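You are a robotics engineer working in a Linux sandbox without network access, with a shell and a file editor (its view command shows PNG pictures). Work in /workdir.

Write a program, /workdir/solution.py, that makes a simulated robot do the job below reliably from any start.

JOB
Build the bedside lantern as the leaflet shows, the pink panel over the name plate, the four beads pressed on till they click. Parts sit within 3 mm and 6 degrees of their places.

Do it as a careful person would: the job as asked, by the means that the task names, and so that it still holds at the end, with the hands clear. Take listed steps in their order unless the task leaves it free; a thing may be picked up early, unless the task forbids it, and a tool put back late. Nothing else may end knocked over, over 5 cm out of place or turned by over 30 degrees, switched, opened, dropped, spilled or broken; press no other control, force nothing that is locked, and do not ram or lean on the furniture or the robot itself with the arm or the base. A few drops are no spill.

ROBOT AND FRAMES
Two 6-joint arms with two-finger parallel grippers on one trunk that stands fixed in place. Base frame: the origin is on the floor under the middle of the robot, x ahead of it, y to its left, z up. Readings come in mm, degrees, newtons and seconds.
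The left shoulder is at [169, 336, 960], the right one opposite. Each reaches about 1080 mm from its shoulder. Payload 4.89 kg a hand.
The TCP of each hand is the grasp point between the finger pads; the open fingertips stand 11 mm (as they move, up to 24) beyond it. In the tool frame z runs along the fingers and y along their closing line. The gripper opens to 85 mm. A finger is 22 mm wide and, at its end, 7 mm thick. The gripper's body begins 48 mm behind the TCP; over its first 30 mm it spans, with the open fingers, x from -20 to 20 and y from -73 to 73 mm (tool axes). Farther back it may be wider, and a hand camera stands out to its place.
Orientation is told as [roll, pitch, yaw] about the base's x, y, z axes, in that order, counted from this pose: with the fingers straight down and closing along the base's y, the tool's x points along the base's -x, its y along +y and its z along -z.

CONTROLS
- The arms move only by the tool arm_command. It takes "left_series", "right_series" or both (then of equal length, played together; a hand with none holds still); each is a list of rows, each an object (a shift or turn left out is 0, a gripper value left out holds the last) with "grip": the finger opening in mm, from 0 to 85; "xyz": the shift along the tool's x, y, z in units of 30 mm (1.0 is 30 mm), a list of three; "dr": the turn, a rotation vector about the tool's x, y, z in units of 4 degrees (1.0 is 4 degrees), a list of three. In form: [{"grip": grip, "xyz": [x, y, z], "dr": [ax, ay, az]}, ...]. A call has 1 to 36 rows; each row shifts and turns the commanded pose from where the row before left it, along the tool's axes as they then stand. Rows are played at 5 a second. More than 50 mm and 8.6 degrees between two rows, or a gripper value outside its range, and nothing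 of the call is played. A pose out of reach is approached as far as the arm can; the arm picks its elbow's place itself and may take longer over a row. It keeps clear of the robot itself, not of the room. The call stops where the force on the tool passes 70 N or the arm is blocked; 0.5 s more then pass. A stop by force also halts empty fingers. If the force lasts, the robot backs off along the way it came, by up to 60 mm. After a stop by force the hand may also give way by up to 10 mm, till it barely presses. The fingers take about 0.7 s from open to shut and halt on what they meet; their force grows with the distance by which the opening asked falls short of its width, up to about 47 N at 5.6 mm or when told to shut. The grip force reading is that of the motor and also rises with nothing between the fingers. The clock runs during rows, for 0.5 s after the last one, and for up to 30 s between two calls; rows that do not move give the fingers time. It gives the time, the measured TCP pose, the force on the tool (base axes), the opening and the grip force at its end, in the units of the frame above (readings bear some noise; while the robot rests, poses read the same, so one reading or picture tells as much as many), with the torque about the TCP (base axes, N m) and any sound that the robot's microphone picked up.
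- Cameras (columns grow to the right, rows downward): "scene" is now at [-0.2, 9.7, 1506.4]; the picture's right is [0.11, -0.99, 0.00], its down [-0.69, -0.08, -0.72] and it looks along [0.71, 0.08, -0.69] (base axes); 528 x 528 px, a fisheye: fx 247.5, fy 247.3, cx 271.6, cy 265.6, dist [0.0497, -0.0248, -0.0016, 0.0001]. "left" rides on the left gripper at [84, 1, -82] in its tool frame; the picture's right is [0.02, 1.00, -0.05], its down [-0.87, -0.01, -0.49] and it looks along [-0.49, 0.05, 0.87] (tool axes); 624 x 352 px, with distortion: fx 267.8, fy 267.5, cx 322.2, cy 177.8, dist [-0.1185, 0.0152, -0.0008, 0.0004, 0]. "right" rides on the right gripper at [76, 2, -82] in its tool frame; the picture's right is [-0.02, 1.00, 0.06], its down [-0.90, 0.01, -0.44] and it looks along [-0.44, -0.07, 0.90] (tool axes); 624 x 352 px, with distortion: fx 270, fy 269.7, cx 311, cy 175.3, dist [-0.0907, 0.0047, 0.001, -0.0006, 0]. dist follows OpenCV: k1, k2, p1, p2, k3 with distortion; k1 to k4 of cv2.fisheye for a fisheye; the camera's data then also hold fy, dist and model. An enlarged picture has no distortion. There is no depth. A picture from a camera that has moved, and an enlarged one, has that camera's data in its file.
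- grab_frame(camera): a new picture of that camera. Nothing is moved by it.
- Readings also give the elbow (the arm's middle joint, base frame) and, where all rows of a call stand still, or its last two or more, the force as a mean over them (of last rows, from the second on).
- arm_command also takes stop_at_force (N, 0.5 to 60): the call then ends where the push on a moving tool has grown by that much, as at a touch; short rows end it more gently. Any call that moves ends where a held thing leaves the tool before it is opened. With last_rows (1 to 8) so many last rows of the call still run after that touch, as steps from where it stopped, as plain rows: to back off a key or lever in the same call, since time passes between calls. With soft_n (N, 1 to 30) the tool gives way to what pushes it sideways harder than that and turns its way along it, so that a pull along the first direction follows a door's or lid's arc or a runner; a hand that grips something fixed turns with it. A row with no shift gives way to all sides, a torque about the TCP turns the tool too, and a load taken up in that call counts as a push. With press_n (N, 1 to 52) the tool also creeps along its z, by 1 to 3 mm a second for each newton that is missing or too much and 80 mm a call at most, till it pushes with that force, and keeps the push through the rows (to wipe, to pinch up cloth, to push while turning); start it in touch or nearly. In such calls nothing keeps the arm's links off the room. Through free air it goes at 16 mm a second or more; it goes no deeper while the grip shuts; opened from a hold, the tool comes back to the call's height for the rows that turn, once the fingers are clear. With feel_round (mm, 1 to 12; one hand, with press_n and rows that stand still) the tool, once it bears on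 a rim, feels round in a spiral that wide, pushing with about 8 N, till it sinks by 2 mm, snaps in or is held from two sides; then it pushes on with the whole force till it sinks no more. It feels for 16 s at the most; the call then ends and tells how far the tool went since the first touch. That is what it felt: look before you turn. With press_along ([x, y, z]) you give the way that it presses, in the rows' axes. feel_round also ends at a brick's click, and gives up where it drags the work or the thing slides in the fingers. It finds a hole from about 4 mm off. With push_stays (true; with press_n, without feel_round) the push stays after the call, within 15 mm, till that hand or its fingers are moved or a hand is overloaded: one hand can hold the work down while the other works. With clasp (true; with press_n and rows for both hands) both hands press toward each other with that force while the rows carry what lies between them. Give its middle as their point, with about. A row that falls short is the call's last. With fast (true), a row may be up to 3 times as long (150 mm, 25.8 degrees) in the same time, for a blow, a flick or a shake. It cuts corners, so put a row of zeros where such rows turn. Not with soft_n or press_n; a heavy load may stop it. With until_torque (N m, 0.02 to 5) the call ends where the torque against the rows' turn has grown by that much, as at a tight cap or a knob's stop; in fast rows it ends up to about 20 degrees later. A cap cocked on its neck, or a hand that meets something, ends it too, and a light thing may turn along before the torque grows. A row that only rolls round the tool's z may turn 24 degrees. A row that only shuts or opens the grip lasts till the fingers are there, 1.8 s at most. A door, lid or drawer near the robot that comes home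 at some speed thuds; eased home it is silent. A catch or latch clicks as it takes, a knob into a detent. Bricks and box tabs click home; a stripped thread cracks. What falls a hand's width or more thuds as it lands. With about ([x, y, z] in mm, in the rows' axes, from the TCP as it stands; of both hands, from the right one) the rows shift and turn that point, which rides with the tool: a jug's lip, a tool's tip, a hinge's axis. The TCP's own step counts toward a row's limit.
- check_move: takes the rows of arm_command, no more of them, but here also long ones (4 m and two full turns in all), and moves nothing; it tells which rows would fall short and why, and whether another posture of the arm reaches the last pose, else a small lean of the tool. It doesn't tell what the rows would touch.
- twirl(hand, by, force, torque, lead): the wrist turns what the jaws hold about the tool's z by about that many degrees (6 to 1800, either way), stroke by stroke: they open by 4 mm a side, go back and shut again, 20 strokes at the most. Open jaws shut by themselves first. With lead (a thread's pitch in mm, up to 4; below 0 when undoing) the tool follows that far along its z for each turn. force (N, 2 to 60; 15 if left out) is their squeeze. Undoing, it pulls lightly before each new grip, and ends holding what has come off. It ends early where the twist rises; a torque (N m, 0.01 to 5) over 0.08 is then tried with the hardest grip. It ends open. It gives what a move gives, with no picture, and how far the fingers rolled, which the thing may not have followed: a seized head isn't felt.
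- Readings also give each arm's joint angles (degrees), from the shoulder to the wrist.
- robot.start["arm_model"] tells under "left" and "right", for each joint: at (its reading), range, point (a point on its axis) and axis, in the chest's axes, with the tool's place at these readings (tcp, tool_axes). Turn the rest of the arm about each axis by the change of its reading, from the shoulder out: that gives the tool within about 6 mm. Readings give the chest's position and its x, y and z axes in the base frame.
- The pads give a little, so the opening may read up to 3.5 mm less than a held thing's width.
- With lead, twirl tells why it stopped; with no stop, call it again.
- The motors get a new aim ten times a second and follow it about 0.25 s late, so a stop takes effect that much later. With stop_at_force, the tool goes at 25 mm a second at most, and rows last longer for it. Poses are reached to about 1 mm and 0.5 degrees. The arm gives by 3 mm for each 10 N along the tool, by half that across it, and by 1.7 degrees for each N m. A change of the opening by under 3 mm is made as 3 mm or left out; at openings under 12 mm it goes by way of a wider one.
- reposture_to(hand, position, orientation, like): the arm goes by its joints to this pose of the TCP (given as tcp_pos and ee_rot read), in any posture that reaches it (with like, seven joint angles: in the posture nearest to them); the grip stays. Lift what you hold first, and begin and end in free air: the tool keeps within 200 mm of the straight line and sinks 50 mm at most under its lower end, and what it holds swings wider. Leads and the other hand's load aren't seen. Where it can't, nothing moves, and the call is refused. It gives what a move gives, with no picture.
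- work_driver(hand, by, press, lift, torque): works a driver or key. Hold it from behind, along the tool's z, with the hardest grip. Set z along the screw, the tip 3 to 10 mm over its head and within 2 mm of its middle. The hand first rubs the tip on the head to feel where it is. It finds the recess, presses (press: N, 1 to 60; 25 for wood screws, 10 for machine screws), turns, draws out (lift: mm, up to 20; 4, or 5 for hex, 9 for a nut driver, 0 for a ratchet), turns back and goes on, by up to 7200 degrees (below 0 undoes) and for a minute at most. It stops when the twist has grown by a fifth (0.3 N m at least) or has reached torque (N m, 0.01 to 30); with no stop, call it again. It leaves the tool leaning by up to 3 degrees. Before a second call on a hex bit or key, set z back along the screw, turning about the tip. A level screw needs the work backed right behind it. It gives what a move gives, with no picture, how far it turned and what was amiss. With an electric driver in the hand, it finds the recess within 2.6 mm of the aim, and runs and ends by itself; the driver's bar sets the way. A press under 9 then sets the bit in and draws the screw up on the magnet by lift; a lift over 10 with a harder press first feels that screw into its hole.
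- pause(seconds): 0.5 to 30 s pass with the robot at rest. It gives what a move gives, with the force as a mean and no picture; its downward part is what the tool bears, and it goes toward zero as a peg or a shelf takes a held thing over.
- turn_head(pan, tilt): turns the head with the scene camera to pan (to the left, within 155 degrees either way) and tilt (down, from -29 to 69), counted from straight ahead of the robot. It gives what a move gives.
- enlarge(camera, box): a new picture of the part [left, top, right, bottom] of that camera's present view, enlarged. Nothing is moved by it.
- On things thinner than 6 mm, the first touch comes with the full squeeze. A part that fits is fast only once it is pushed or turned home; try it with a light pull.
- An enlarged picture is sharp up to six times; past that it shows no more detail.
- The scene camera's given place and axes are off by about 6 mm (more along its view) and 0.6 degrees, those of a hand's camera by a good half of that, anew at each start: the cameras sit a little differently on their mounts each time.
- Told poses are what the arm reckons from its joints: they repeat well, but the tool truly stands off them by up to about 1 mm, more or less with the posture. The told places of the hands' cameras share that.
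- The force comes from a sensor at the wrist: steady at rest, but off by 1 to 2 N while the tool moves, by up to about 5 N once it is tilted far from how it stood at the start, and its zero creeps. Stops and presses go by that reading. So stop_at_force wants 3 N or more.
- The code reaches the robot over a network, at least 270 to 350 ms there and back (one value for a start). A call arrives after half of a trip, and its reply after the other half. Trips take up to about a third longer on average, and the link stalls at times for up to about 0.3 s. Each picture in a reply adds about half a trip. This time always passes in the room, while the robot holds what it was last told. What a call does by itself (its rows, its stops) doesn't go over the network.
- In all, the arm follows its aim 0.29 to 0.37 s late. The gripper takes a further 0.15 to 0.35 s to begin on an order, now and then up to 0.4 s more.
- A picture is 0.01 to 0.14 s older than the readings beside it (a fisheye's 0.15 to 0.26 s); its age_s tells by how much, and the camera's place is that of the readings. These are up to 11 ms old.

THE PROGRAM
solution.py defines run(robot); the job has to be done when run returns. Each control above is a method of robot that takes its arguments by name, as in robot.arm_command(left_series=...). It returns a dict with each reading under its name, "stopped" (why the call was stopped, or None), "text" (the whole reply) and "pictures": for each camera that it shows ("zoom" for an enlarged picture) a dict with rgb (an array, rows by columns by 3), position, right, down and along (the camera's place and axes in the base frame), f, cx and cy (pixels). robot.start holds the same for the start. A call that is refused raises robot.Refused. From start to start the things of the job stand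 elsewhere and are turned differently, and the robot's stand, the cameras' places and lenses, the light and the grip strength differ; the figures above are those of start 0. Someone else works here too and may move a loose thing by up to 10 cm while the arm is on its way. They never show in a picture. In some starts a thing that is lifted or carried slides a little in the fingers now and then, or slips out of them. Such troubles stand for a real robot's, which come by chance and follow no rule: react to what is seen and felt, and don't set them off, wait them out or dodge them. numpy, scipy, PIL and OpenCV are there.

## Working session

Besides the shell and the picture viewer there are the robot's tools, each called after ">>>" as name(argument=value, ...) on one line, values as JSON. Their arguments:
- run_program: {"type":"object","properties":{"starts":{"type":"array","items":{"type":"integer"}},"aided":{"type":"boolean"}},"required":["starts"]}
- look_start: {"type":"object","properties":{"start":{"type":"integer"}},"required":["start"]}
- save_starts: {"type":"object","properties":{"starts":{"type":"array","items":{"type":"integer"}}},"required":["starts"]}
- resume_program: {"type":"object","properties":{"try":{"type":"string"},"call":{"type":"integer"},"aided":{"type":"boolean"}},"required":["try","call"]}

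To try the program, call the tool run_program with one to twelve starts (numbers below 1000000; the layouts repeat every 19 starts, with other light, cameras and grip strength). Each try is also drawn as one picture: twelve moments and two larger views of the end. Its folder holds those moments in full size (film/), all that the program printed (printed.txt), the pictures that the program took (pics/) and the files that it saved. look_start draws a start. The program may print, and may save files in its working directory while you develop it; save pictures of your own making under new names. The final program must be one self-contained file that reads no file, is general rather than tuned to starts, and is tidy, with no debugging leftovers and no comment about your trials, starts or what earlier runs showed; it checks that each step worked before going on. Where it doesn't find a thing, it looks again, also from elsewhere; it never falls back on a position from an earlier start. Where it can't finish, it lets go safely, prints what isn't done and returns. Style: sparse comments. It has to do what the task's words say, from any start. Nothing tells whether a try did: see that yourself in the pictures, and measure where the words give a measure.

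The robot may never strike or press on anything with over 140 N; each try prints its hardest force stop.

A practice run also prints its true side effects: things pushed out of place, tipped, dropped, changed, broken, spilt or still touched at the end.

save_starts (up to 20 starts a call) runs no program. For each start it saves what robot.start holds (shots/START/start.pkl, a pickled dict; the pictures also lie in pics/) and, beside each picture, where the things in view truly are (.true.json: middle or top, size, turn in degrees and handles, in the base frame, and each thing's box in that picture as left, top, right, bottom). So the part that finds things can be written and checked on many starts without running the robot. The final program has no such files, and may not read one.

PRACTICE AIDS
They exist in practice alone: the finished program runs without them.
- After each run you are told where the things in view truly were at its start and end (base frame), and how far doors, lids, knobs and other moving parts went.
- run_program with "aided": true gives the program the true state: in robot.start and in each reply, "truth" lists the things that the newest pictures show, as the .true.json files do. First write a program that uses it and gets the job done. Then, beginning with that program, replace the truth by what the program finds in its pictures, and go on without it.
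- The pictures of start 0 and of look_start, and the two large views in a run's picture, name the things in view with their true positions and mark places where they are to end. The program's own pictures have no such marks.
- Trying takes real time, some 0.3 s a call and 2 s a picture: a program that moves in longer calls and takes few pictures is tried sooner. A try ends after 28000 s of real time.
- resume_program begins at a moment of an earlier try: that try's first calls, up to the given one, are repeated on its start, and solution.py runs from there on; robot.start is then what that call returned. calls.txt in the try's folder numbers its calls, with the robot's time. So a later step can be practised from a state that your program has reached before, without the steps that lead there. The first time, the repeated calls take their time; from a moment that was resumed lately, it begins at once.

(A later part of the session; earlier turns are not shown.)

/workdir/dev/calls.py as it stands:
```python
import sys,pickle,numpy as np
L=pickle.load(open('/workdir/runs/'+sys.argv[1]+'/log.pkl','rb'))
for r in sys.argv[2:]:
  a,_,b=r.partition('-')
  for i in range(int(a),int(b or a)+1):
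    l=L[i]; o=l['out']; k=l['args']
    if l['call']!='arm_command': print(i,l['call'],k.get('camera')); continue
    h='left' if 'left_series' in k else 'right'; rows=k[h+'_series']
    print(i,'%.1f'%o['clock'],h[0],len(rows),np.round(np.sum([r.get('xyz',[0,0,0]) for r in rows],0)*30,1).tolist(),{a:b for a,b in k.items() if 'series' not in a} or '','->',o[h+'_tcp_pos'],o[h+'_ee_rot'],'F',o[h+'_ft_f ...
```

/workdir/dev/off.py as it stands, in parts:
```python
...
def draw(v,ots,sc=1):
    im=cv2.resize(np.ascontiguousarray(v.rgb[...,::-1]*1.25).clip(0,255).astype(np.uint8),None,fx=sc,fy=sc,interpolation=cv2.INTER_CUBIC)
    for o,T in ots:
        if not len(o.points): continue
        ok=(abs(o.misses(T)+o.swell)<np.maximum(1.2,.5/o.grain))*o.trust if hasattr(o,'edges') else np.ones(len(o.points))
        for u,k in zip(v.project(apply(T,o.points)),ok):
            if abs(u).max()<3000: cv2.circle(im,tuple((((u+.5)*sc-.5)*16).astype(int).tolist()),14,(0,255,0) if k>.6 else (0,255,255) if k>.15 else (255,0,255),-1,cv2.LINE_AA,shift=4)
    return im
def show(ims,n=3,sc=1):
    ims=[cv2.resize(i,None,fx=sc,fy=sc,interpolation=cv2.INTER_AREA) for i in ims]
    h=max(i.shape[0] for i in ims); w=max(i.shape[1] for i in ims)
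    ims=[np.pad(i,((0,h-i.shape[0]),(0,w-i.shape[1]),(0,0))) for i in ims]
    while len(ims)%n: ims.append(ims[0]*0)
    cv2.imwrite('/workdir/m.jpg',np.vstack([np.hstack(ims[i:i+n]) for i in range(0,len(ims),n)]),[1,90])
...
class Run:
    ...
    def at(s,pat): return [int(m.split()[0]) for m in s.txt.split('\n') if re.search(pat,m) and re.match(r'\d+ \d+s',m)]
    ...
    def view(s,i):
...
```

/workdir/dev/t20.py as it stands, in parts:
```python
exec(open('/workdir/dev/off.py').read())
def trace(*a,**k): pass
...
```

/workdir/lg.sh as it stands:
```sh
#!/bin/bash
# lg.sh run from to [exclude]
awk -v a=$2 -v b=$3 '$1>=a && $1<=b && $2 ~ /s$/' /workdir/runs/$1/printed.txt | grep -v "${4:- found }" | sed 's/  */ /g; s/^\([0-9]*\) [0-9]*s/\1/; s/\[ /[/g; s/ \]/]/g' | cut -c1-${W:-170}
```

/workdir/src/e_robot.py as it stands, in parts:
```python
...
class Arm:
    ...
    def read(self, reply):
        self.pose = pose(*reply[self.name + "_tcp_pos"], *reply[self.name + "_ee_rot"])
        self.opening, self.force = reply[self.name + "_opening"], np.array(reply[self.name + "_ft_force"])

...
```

>>> run_program(starts=[77,80,82,88], aided=true)

```text
start 77: the program ran to its end; ended at 1172 s after 382 calls; force stops 0; side effects: none; picture: runs/012_start77/film.png
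truly, at the start (base frame, mm): lantern base middle [646.0, 92.0, 751.0], turned 146.0 degrees; battery candle middle [588.0, 239.0, 772.0], turned 36.0 degrees; corner post middle [697.0, 419.0, 819.0], turned 95.0 degrees; corner post middle [701.0, 366.0, 819.0], turned -88.0 degrees; corner post middle [706.0, 312.0, 819.0], turned 95.0 degrees; corner post middle [711.0, 259.0, 819.0], turned -174.0 degrees; yellow lantern panel middle [705.0, -127.0, 796.0], turned -66.0 degrees; pink lantern panel middle [733.0, -235.0, 798.0], turned -69.0 degrees; green lantern panel middle [780.0, -218.0, 798.0], turned -69.0 degrees; blue lantern panel middle [742.0, -115.0, 798.0], turned -69.0 degrees; lantern roof middle [610.0, -232.0, 754.0], turned 105.0 degrees; roof bead middle [539.0, 391.0, 747.0], turned -31.0 degrees; roof bead middle [652.0, 320.0, 747.0], turned -118.0 degrees; roof bead middle [518.0, 253.0, 747.0], turned -147.0 degrees; roof bead middle [489.0, 402.0, 747.0], turned -168.0 degrees; lantern post tray middle [616.0, 331.0, 747.0], turned -85.0 degrees
truly, at the end (base frame, mm): lantern base middle [646.0, 92.0, 751.0], turned 146.0 degrees; battery candle middle [647.0, 92.0, 797.0], turned 107.0 degrees; corner post middle [578.0, 79.0, 822.0], turned -124.0 degrees; corner post middle [660.0, 24.0, 822.0], turned 146.0 degrees; corner post middle [715.0, 105.0, 822.0], turned 146.0 degrees; corner post middle [633.0, 160.0, 822.0], turned -124.0 degrees; yellow lantern panel middle [665.0, -145.0, 757.0], turned -69.0 degrees; pink lantern panel middle [674.0, 133.0, 821.0], turned -34.0 degrees; green lantern panel middle [604.0, -34.0, 735.0], turned -37.0 degrees; blue lantern panel middle [759.0, 16.0, 735.0], turned 50.0 degrees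; lantern roof middle [615.0, -240.0, 754.0], turned 106.0 degrees; roof bead middle [539.0, 390.0, 747.0], turned -31.0 degrees; roof bead middle [663.0, 330.0, 747.0], turned -117.0 degrees; roof bead middle [518.0, 253.0, 747.0], turned -147.0 degrees; roof bead middle [489.0, 401.0, 747.0], turned -168.0 degrees



































































































































































































































































































































































































































































































































































































































































































































































































































































































































































































































































































































































































































































































































































































































































































































































































































































































































































































































































































































































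159 SLIPPED green [ 609.9   40.5 1006.8]; 172 TIP UP ('rub', 3) left cost 300 49; 178 SETBACK green it can't be tipped up; 186 TIP UP ('rub', 3) left cost 362 50; 193 SETBACK green it can't be tipped up; 201 TIP UP ('rub', 3) left cost 421 50; 208 SETBACK green it can't be tipped up; 216 TIP UP ('rub', 3) left cost 484 50; 224 SETBACK green it can't be tipped up; 232 TIP UP ('rub', 3) left cost 546 50; 240 SETBACK green it can't be tipped up; 248 TIP UP ('rub', 3) left cost 604 50; 255 SETBACK green it can't be tipped up; 263 TIP UP ('wedge', 3) left cost 306 50; 275 SETBACK green the grip mis cpu 157

start 80: the program ran to its end; ended at 1234 s after 427 calls; force stops 0; side effects: ln tray right was pushed out of place; ln blue was dropped, not set down; picture: runs/012_start80/film.png
truly, at the start (base frame, mm): lantern base middle [728.0, -44.0, 751.0], turned -109.0 degrees; battery candle middle [583.0, -212.0, 770.0], turned 85.0 degrees; corner post middle [725.0, -241.0, 815.0], turned 83.0 degrees; corner post middle [718.0, -291.0, 815.0], turned 83.0 degrees; corner post middle [711.0, -342.0, 815.0], turned -94.0 degrees; corner post middle [705.0, -392.0, 815.0], turned 83.0 degrees; yellow lantern panel middle [780.0, 157.0, 795.0], turned -95.0 degrees; pink lantern panel middle [743.0, 265.0, 795.0], turned -95.0 degrees; green lantern panel middle [733.0, 162.0, 795.0], turned -95.0 degrees; blue lantern panel middle [790.0, 261.0, 795.0], turned -95.0 degrees; lantern roof middle [644.0, 231.0, 754.0], turned 95.0 degrees; roof bead middle [653.0, -268.0, 747.0], turned 153.0 degrees; roof bead middle [581.0, -306.0, 747.0], turned 73.0 degrees; roof bead middle [677.0, -329.0, 747.0], turned 27.0 degrees; lantern panel tray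 middle [684.0, 218.0, 746.0], turned -95.0 degrees; lantern post tray middle [632.0, -306.0, 746.0], turned -97.0 degrees
truly, at the end (base frame, mm): lantern base middle [670.0, -51.0, 751.0], turned -115.0 degrees; battery candle middle [670.0, -51.0, 794.0], turned 89.0 degrees; corner post middle [608.0, -74.0, 818.0], turned -25.0 degrees; corner post middle [648.0, 12.0, 818.0], turned 65.0 degrees; corner post middle [733.0, -28.0, 818.0], turned -25.0 degrees; corner post middle [693.0, -113.0, 818.0], turned 155.0 degrees; yellow lantern panel middle [912.0, 168.0, 795.0], turned -83.0 degrees; pink lantern panel middle [807.0, 139.0, 746.0], turned -83.0 degrees; green lantern panel middle [799.0, 142.0, 744.0], turned -81.0 degrees; blue lantern panel middle [747.0, 46.0, 743.0], turned -25.0 degrees; lantern roof middle [769.0, 222.0, 754.0], turned 104.0 degrees; roof bead middle [653.0, -268.0, 747.0], turned 153.0 degrees; roof bead middle [581.0, -306.0, 747.0], turned 73.0 degrees; roof bead middle [512.0, -360.0, 747.0], turned -112.0 degrees; roof bead middle [676.0, -329.0, 747.0], turned 27.0 degrees





































































































































































































































































































































































































































































































































































































































































































































































































































































































































































































































































































































































































































































































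





























































































































































































































































































































































































































































































































































































































































20 SETBACK the base wasn't felt; 178 SLIPPED green [ 706.3   29.9 1025.3]; 191 TIP UP ('wedge', 4) left cost 559 48; 201 SETBACK green the grip missed; 210 TIP UP ('wedge', 4) left cost 607 48; 220 SETBACK green the grip missed; 229 TIP UP ('scoop', 4) right cost 306 False; 238 SETBACK green the grip missed; 252 TIP UP ('scoop', -4) right cost 309 False; 260 SETBACK green the grip missed; 274 SETBACK green it can't be taken as it lies; 274 GAVE UP green: it can't be taken as it lies; 283 SLIPPED blue [ 650.    16.6 1025.1]; 296 SETBACK blue it can't be taken as it lies; 296 SETBACK blue it can cpu 162

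start 82: the program ran to its end; ended at 900 s after 347 calls; force stops 0; side effects: none; picture: runs/012_start82/film.png
truly, at the start (base frame, mm): lantern base middle [590.0, -45.0, 765.0], turned 153.0 degrees; battery candle middle [671.0, 246.0, 785.0], turned 163.0 degrees; corner post middle [734.0, 296.0, 830.0], turned 73.0 degrees; corner post middle [719.0, 246.0, 830.0], turned 73.0 degrees; corner post middle [704.0, 196.0, 830.0], turned 73.0 degrees; corner post middle [689.0, 146.0, 830.0], turned 73.0 degrees; yellow lantern panel middle [650.0, -383.0, 810.0], turned -118.0 degrees; pink lantern panel middle [701.0, -290.0, 810.0], turned -118.0 degrees; blue lantern panel middle [608.0, -360.0, 810.0], turned -118.0 degrees; green lantern panel middle [658.0, -267.0, 810.0], turned -118.0 degrees; lantern roof middle [545.0, -237.0, 768.0], turned 63.0 degrees; roof bead middle [617.0, 150.0, 761.0], turned 59.0 degrees; roof bead middle [520.0, 183.0, 761.0], turned 96.0 degrees; roof bead middle [644.0, 201.0, 761.0], turned -53.0 degrees; roof bead middle [555.0, 329.0, 761.0], turned -170.0 degrees; lantern panel tray middle [584.0, -287.0, 760.0], turned -118.0 degrees
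truly, at the end (base frame, mm): lantern base middle [590.0, -44.0, 765.0], turned 153.0 degrees; battery candle middle [591.0, -44.0, 809.0], turned -179.0 degrees; corner post middle [611.0, -109.0, 833.0], turned 64.0 degrees; corner post middle [526.0, -65.0, 833.0], turned -117.0 degrees; corner post middle [655.0, -23.0, 833.0], turned -26.0 degrees; corner post middle [569.0, 21.0, 833.0], turned 153.0 degrees; yellow lantern panel middle [547.0, -22.0, 832.0], turned -117.0 degrees; pink lantern panel middle [612.0, -2.0, 832.0], turned 153.0 degrees; blue lantern panel middle [696.0, -142.0, 749.0], turned 89.0 degrees; green lantern panel middle [633.0, -67.0, 832.0], turned 62.0 degrees; lantern roof middle [545.0, -238.0, 768.0], turned 63.0 degrees; roof bead middle [617.0, 150.0, 761.0], turned 58.0 degrees; roof bead middle [520.0, 183.0, 761.0], turned 96.0 degrees; roof bead middle [643.0, 202.0, 761.0], turned -53.0 degrees; roof bead middle [555.0, 329.0, 761.0], turned -170.0 degrees; pink pyjama shorts middle [566.0, -575.0, 781.0], its own corners (two of the hem, then the upper outer ends) [[551.0, -619.0, 749.0], [681.0, -623.0, 749.0], [690.0, -519.0, 753.0], [545.0, -479.0, 750.0]], the middle of its top edge [643.0, -562.0, 749.0], 18% lying open















































































































































































































































































































































































































































































































































































































































































































































































































































































































































































































































































































































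





































































































































































































































































































































































































































































































































































































































































































































































































































































































































158 SLIPPED blue [ 560.6  -97.1 1040.8]; 167 SETBACK blue it can't be taken as it lies; 167 SETBACK blue it can't be taken as it lies; 167 GAVE UP blue: it can't be taken as it lies; 176 SLIPPED green [ 643.1  -71.7 1041.3]; 190 TIP UP ('wedge', -2) right cost 86 23; 224 SLIPPED yellow [ 535.1  -18.1 1039.6]; 237 TIP UP ('scoop', -2) left cost 62 False; 245 SETBACK yellow the grip missed; 258 TIP UP ('wedge', -2) right cost 133 41; 309 SLIPPED pink [ 618.8    8.7 1015.8]; 347 END [] cpu 87

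start 88: the program ran to its end; ended at 1284 s after 432 calls; force stops 0; side effects: ln blue was dropped, not set down; picture: runs/012_start88/film.png
truly, at the start (base frame, mm): lantern base middle [681.0, 8.0, 749.0], turned -24.0 degrees; battery candle middle [536.0, -277.0, 769.0], turned -58.0 degrees; corner post middle [732.0, -209.0, 814.0], turned 82.0 degrees; corner post middle [725.0, -260.0, 814.0], turned 82.0 degrees; corner post middle [718.0, -312.0, 814.0], turned 82.0 degrees; corner post middle [711.0, -364.0, 814.0], turned 82.0 degrees; yellow lantern panel middle [794.0, 310.0, 794.0], turned -96.0 degrees; pink lantern panel middle [735.0, 210.0, 794.0], turned -96.0 degrees; blue lantern panel middle [747.0, 315.0, 794.0], turned -96.0 degrees; green lantern panel middle [783.0, 204.0, 794.0], turned -96.0 degrees; lantern roof middle [634.0, 263.0, 752.0], turned 74.0 degrees; roof bead middle [681.0, -178.0, 745.0], turned 151.0 degrees; roof bead middle [645.0, -342.0, 745.0], turned -66.0 degrees; roof bead middle [538.0, -340.0, 745.0], turned 139.0 degrees; roof bead middle [583.0, -215.0, 745.0], turned 103.0 degrees; lantern post tray middle [637.0, -275.0, 744.0], turned -98.0 degrees
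truly, at the end (base frame, mm): lantern base middle [679.0, -1.0, 749.0], turned -25.0 degrees; battery candle middle [679.0, -1.0, 793.0], turned -39.0 degrees; corner post middle [702.0, -65.0, 817.0], turned 64.0 degrees; corner post middle [615.0, -25.0, 817.0], turned 155.0 degrees; corner post middle [655.0, 62.0, 817.0], turned 65.0 degrees; corner post middle [742.0, 22.0, 817.0], turned 65.0 degrees; yellow lantern panel middle [832.0, 101.0, 735.0], turned -70.0 degrees; pink lantern panel middle [671.0, -283.0, 737.0], turned 173.0 degrees; blue lantern panel middle [709.0, 315.0, 755.0], turned -30.0 degrees; green lantern panel middle [849.0, 17.0, 733.0], turned 39.0 degrees; lantern roof middle [631.0, 262.0, 752.0], turned 75.0 degrees; roof bead middle [688.0, -178.0, 745.0], turned 151.0 degrees; roof bead middle [666.0, -350.0, 745.0], turned -68.0 degrees; roof bead middle [545.0, -340.0, 745.0], turned 139.0 degrees; roof bead middle [591.0, -216.0, 745.0], turned 104.0 degrees; pink pyjama shorts middle [655.0, -593.0, 765.0], its own corners (two of the hem, then the upper outer ends) [[641.0, -637.0, 733.0], [771.0, -638.0, 733.0], [778.0, -534.0, 737.0], [632.0, -497.0, 734.0]], the middle of its top edge [732.0, -578.0, 733.0], 18% lying open



















































































































































































































































































































































































































































































































































































































































































































































































































































































































































































































































































































































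















































































































































































































































































































































































































































































































































































































































































































































































































162 SLIPPED blue [ 722.9  170.1 1027.2]; 175 SETBACK blue it can't be taken as it lies; 175 SETBACK blue it can't be taken as it lies; 175 GAVE UP blue: it can't be taken as it lies; 184 SLIPPED green [ 680.9   93.  1026.8]; 197 TIP UP ('rub', 3) left cost 319 40; 204 SETBACK green it can't be tipped up; 212 TIP UP ('rub', 3) left cost 366 40; 223 SETBACK green the grip missed; 233 TIP UP ('rub', 3) left cost 422 40; 241 SETBACK green it can't be tipped up; 249 TIP UP ('rub', 3) left cost 483 27; 257 SETBACK green it can't be tipped up; 265 TIP UP ('rub', 3) left cost 325 27; 273 SETBACK green cpu 153
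```

```bash
cd /workdir && W=150 ./lg.sh 012_start82 158 347 "found\|lantern\|says\|aimed" ; W=150 ./lg.sh 012_start77 159 195 "found\|lantern"; python3 dev/calls.py 012_start77 173-178
```

```text
158 SLIPPED blue [560.6 -97.1 1040.8]
167 fallen blue [0.98 0.98 0.98 0.98 0.98] (array([697.22, -142.08, 748.62]), array([1., -0., -0.])) | err [1.22 -0.08 -0.38] tilt 90
167 artwork 70.653885 -11.137773
167 SETBACK blue it can't be taken as it lies
167 SETBACK blue it can't be taken as it lies
167 GAVE UP blue: it can't be taken as it lies
167 fetch green right cost 10 [662.44 -268. 753.71] yaw 62 lean 2/0
171 seen [660.67 -268.47 754.31] [-2.73 0.19 0.] 0.93 | err [0.37 -1.05 0.73] tilt 3
176 SLIPPED green [643.1 -71.7 1041.3]
183 fallen green [0.91 0.91 0.91 0.91 0.91] (array([747.73, 125.07, 757.53]), array([0.2 , 0.98, 0.01])) | err [-0.27 1.07 -0.47] tilt 91
183 artwork 33.132156 79.90077
190 fallen green [0.98 0.98 0.98 0.98 0.98] (array([747.03, 125.68, 758.24]), array([-0.21, -0.98, -0.02])) | err [-0.97 1.68 0.24] tilt 91
190 artwork 94.76051 39.96342
190 TIP UP ('wedge', -2) right cost 86 23
195 met True [2.85 11.27 0.25] [1.4 -0.1 0.3]
203 face [8.69 0.6 -3.03 0.88] 0.99 | err [-0.2 1.14 -0.95] tilt 43
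206 held [-1.21 -0.51 2.43] [-0.14 0.29 0.04] 1.07/1.07 | err [0.67 -1.23 0.51] tilt 1
211 inserted short 1.2 [1.4 -0.4 1.8]
215 placed [0. 0.08 0.] tilt 0.2 | err [-0.29 -1.46 -0.13] tilt 0
215 fetch yellow right cost 8 [653.46 -384.42 753.71] yaw 62 lean 2/0
219 seen [653.03 -384.58 753.62] [-3.09 0.06 -0.] 0.91 | err [1.37 -0.11 0.02] tilt 3
224 SLIPPED yellow [535.1 -18.1 1039.6]
231 fallen yellow [0.98 0.98 0.98 0.98 0.98] (array([462.51, -156.73, 756.21]), array([-0.94, 0.32, -0.13])) | err [1.51 -0.73 -0.79] tilt 97
231 artwork 53.781532 4.991977
237 fallen yellow [0.99 0.99 0.99 0.99 0.99] (array([461.58, -155.79, 756.82]), array([0.94, -0.32, 0.12])) | err [0.58 0.21 -0.18] tilt 97
237 artwork 4.7702303 56.138126
237 TIP UP ('scoop', -2) left cost 62 False
241 met False [-2.47 -2.17 1.66] [1.2 -1.9 2.]
243 opening 0.0
245 SETBACK yellow the grip missed
252 fallen yellow [0.97 0.97 0.97 0.97 0.96] (array([456.18, -129.72, 754.95]), array([0.97, -0.22, 0.09])) | err [1.18 0.28 -1.05] tilt 96
252 artwork 4.625788 53.941814
258 fallen yellow [0.99 0.99 0.99 0.99 0.99] (array([456.19, -129.77, 755.82]), array([0.97, -0.22, 0.1])) | err [1.19 0.23 -0.18] tilt 96
258 artwork 4.6778545 55.73324
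258 TIP UP ('wedge', -2) right cost 133 41
264 met True [0.68 4.4 -0.18] [0.8 -2.3 -0.1]
273 face [4.67 -0.35 -6.87 5.4] 0.98 | err [0.55 -0.24 -1.26] tilt 40
273 fetch yellow left cost 0 [531.55 -31.27 1008.18] yaw -90 lean 40/-0
277 seen [531.36 -30.77 1010.9] [0.45 -40.51 0.] 0.93 | err [0.21 0.95 0.88] tilt 40
287 face [2.02 0.13 -2.01 -0.07] 0.95 | err [0.32 -1.25 -0.03] tilt 45
290 held [-2.46 0.07 -0.87] [0.11 0.3 -0.28] 1.10/1.10 | err [-0.3 0.67 -2.84] tilt 1
296 inserted short -1.9 [0. -1.1 0.7]
300 placed [0. -0.22 0.] tilt 0.4 | err [-0.05 0.4 0.11] tilt 0
300 fetch pink right cost 13 [703.18 -290.42 753.76] yaw 62 lean 3/0
305 seen [703.65 -290.62 753.6] [-3.17 0.17 -0.] 0.97 | err [0.97 -0.02 -0.] tilt 3
309 SLIPPED pink [618.8 8.7 1015.8]
316 fallen pink [0.85 0.85 0.85 0.84 0.84] (array([616.36, 11.83, 831.77]), array([-0. , -0.04, 1.])) | err [1.36 0.83 -0.23] tilt 2
316 artwork 40.28327 -8.65494
322 fallen pink [0.97 0.97 0.97 0.97 0.97] (array([615.71, 10.88, 831.93]), array([-0.01, -0.02, 1.])) | err [0.71 -0.12 -0.07] tilt 2
322 artwork 45.330406 -10.923593
322 fetch pink left cost 12 [616.09 12.09 775.41] yaw -27 lean 1/0
327 seen [615.13 13.96 775.7] [-1.69 -0.15 -0.] 1.00 | err [-0.52 1.42 0.21] tilt 2
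333 face [-1.12 -0.02 -1.53 0.56] 0.95 | err [-0.24 -1.71 0.22] tilt 45
336 held [2.63 0.32 0.87] [0.16 -0.26 -0.19] 1.08/1.08 | err [0.26 1.23 -0.58] tilt 0
342 inserted short -0.4 [0.2 -0.7 1.2]
346 placed [0. 0.17 0.] tilt 0.3 | err [-0.69 1.91 -0.08] tilt 0
347 END []
159 says ['heard: thud']
159 SLIPPED green [609.9 40.5 1006.8]
166 fallen green [0.96 0.96 0.96 0.96 0.96] (array([588.85, -26.47, 735.74]), array([0.52, 0.86, -0.])) | err [0.85 0.53 0.74] tilt 90
166 artwork 27.160654 66.83293
172 fallen green [0.99 0.99 0.98 0.98 0.98] (array([588.16, -26.47, 736.37]), array([-0.52, -0.86, 0.01])) | err [0.16 0.53 1.37] tilt 90
172 artwork 79.01317 32.317673
172 TIP UP ('rub', 3) left cost 300 49
177 met False [18.99 -12.38 -0.68] [-2.2 1.6 1.3]
178 SETBACK green it can't be tipped up
186 fallen green [0.98 0.98 0.98 0.98 0.98] (array([592.24, -27.99, 735.87]), array([-0.53, -0.85, -0.])) | err [0.24 0.01 0.87] tilt 90
186 artwork 83.50944 32.556156
186 TIP UP ('rub', 3) left cost 362 50
192 met False [19.46 -13.14 -0.53] [-2.1 1. 2.1]
193 SETBACK green it can't be tipped up
173 411.6 r 23 [-13.4, -161.5, 86.2]  -> [633.2, -71.7, 791.8] [39.2, -32.7, 34.7] F [0.9, -0.3, 0.0] op 0.0 
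174 415.2 r 18 [27.0, -26.6, 32.6] {'stop_at_force': 4} -> [633.6, -71.7, 757.7] [39.3, -32.7, 34.7] F [1.0, -0.7, 0.8] op 0.0 stopped in row 14 
175 422.1 l 20 [282.0, -468.4, 330.4]  -> [522.6, 12.8, 787.9] [-2.0, 0.2, 59.0] F [-0.2, 0.4, -0.4] op 34.5 
176 426.6 l 19 [-0.1, 1.2, 35.0] {'stop_at_force': 4} -> [521.4, 12.9, 757.5] [-2.0, 0.2, 59.0] F [0.0, -0.3, 0.8] op 34.5 stopped in row 18 
177 431.0 l 17 [0.3, -30.5, 1.1] {'stop_at_force': 6} -> [547.3, -2.5, 757.4] [-2.0, 0.2, 58.5] F [-2.2, 1.6, 1.3] op 37.6 
178 433.4 l 7 [-0.1, 5.8, -40.2]  -> [542.2, 1.3, 796.8] [-2.0, 0.2, 58.5] F [0.0, -0.2, -1.0] op 37.2 
```

```bash
cd /workdir && cat > dev/falls.py <<'E'
exec(open('/workdir/dev/off.py').read())
# falls.py prefix scale ncols : first close view after every drop
ims=[]
for d in sorted(glob.glob('runs/'+sys.argv[1]+'*')):
    R=Run(d[5:]); F=R.at('s +fallen ')
    for i in R.at('s SLIPPED'):
        f=[j for j in F if j>i][:2]
        if not f: continue
        j=[k for k in R.files if k<=f[-1]][-2]; v=R.view(j); im=draw(v,[])
        cv2.putText(im,d[14:]+' %d'%j,(3,24),0,.9,(255,255,0),2); ims.append(im)
show(ims,int(sys.argv[3]),float(sys.argv[2]))
E
python3 dev/falls.py 012 0.55 4
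```

```text
(no output)
```

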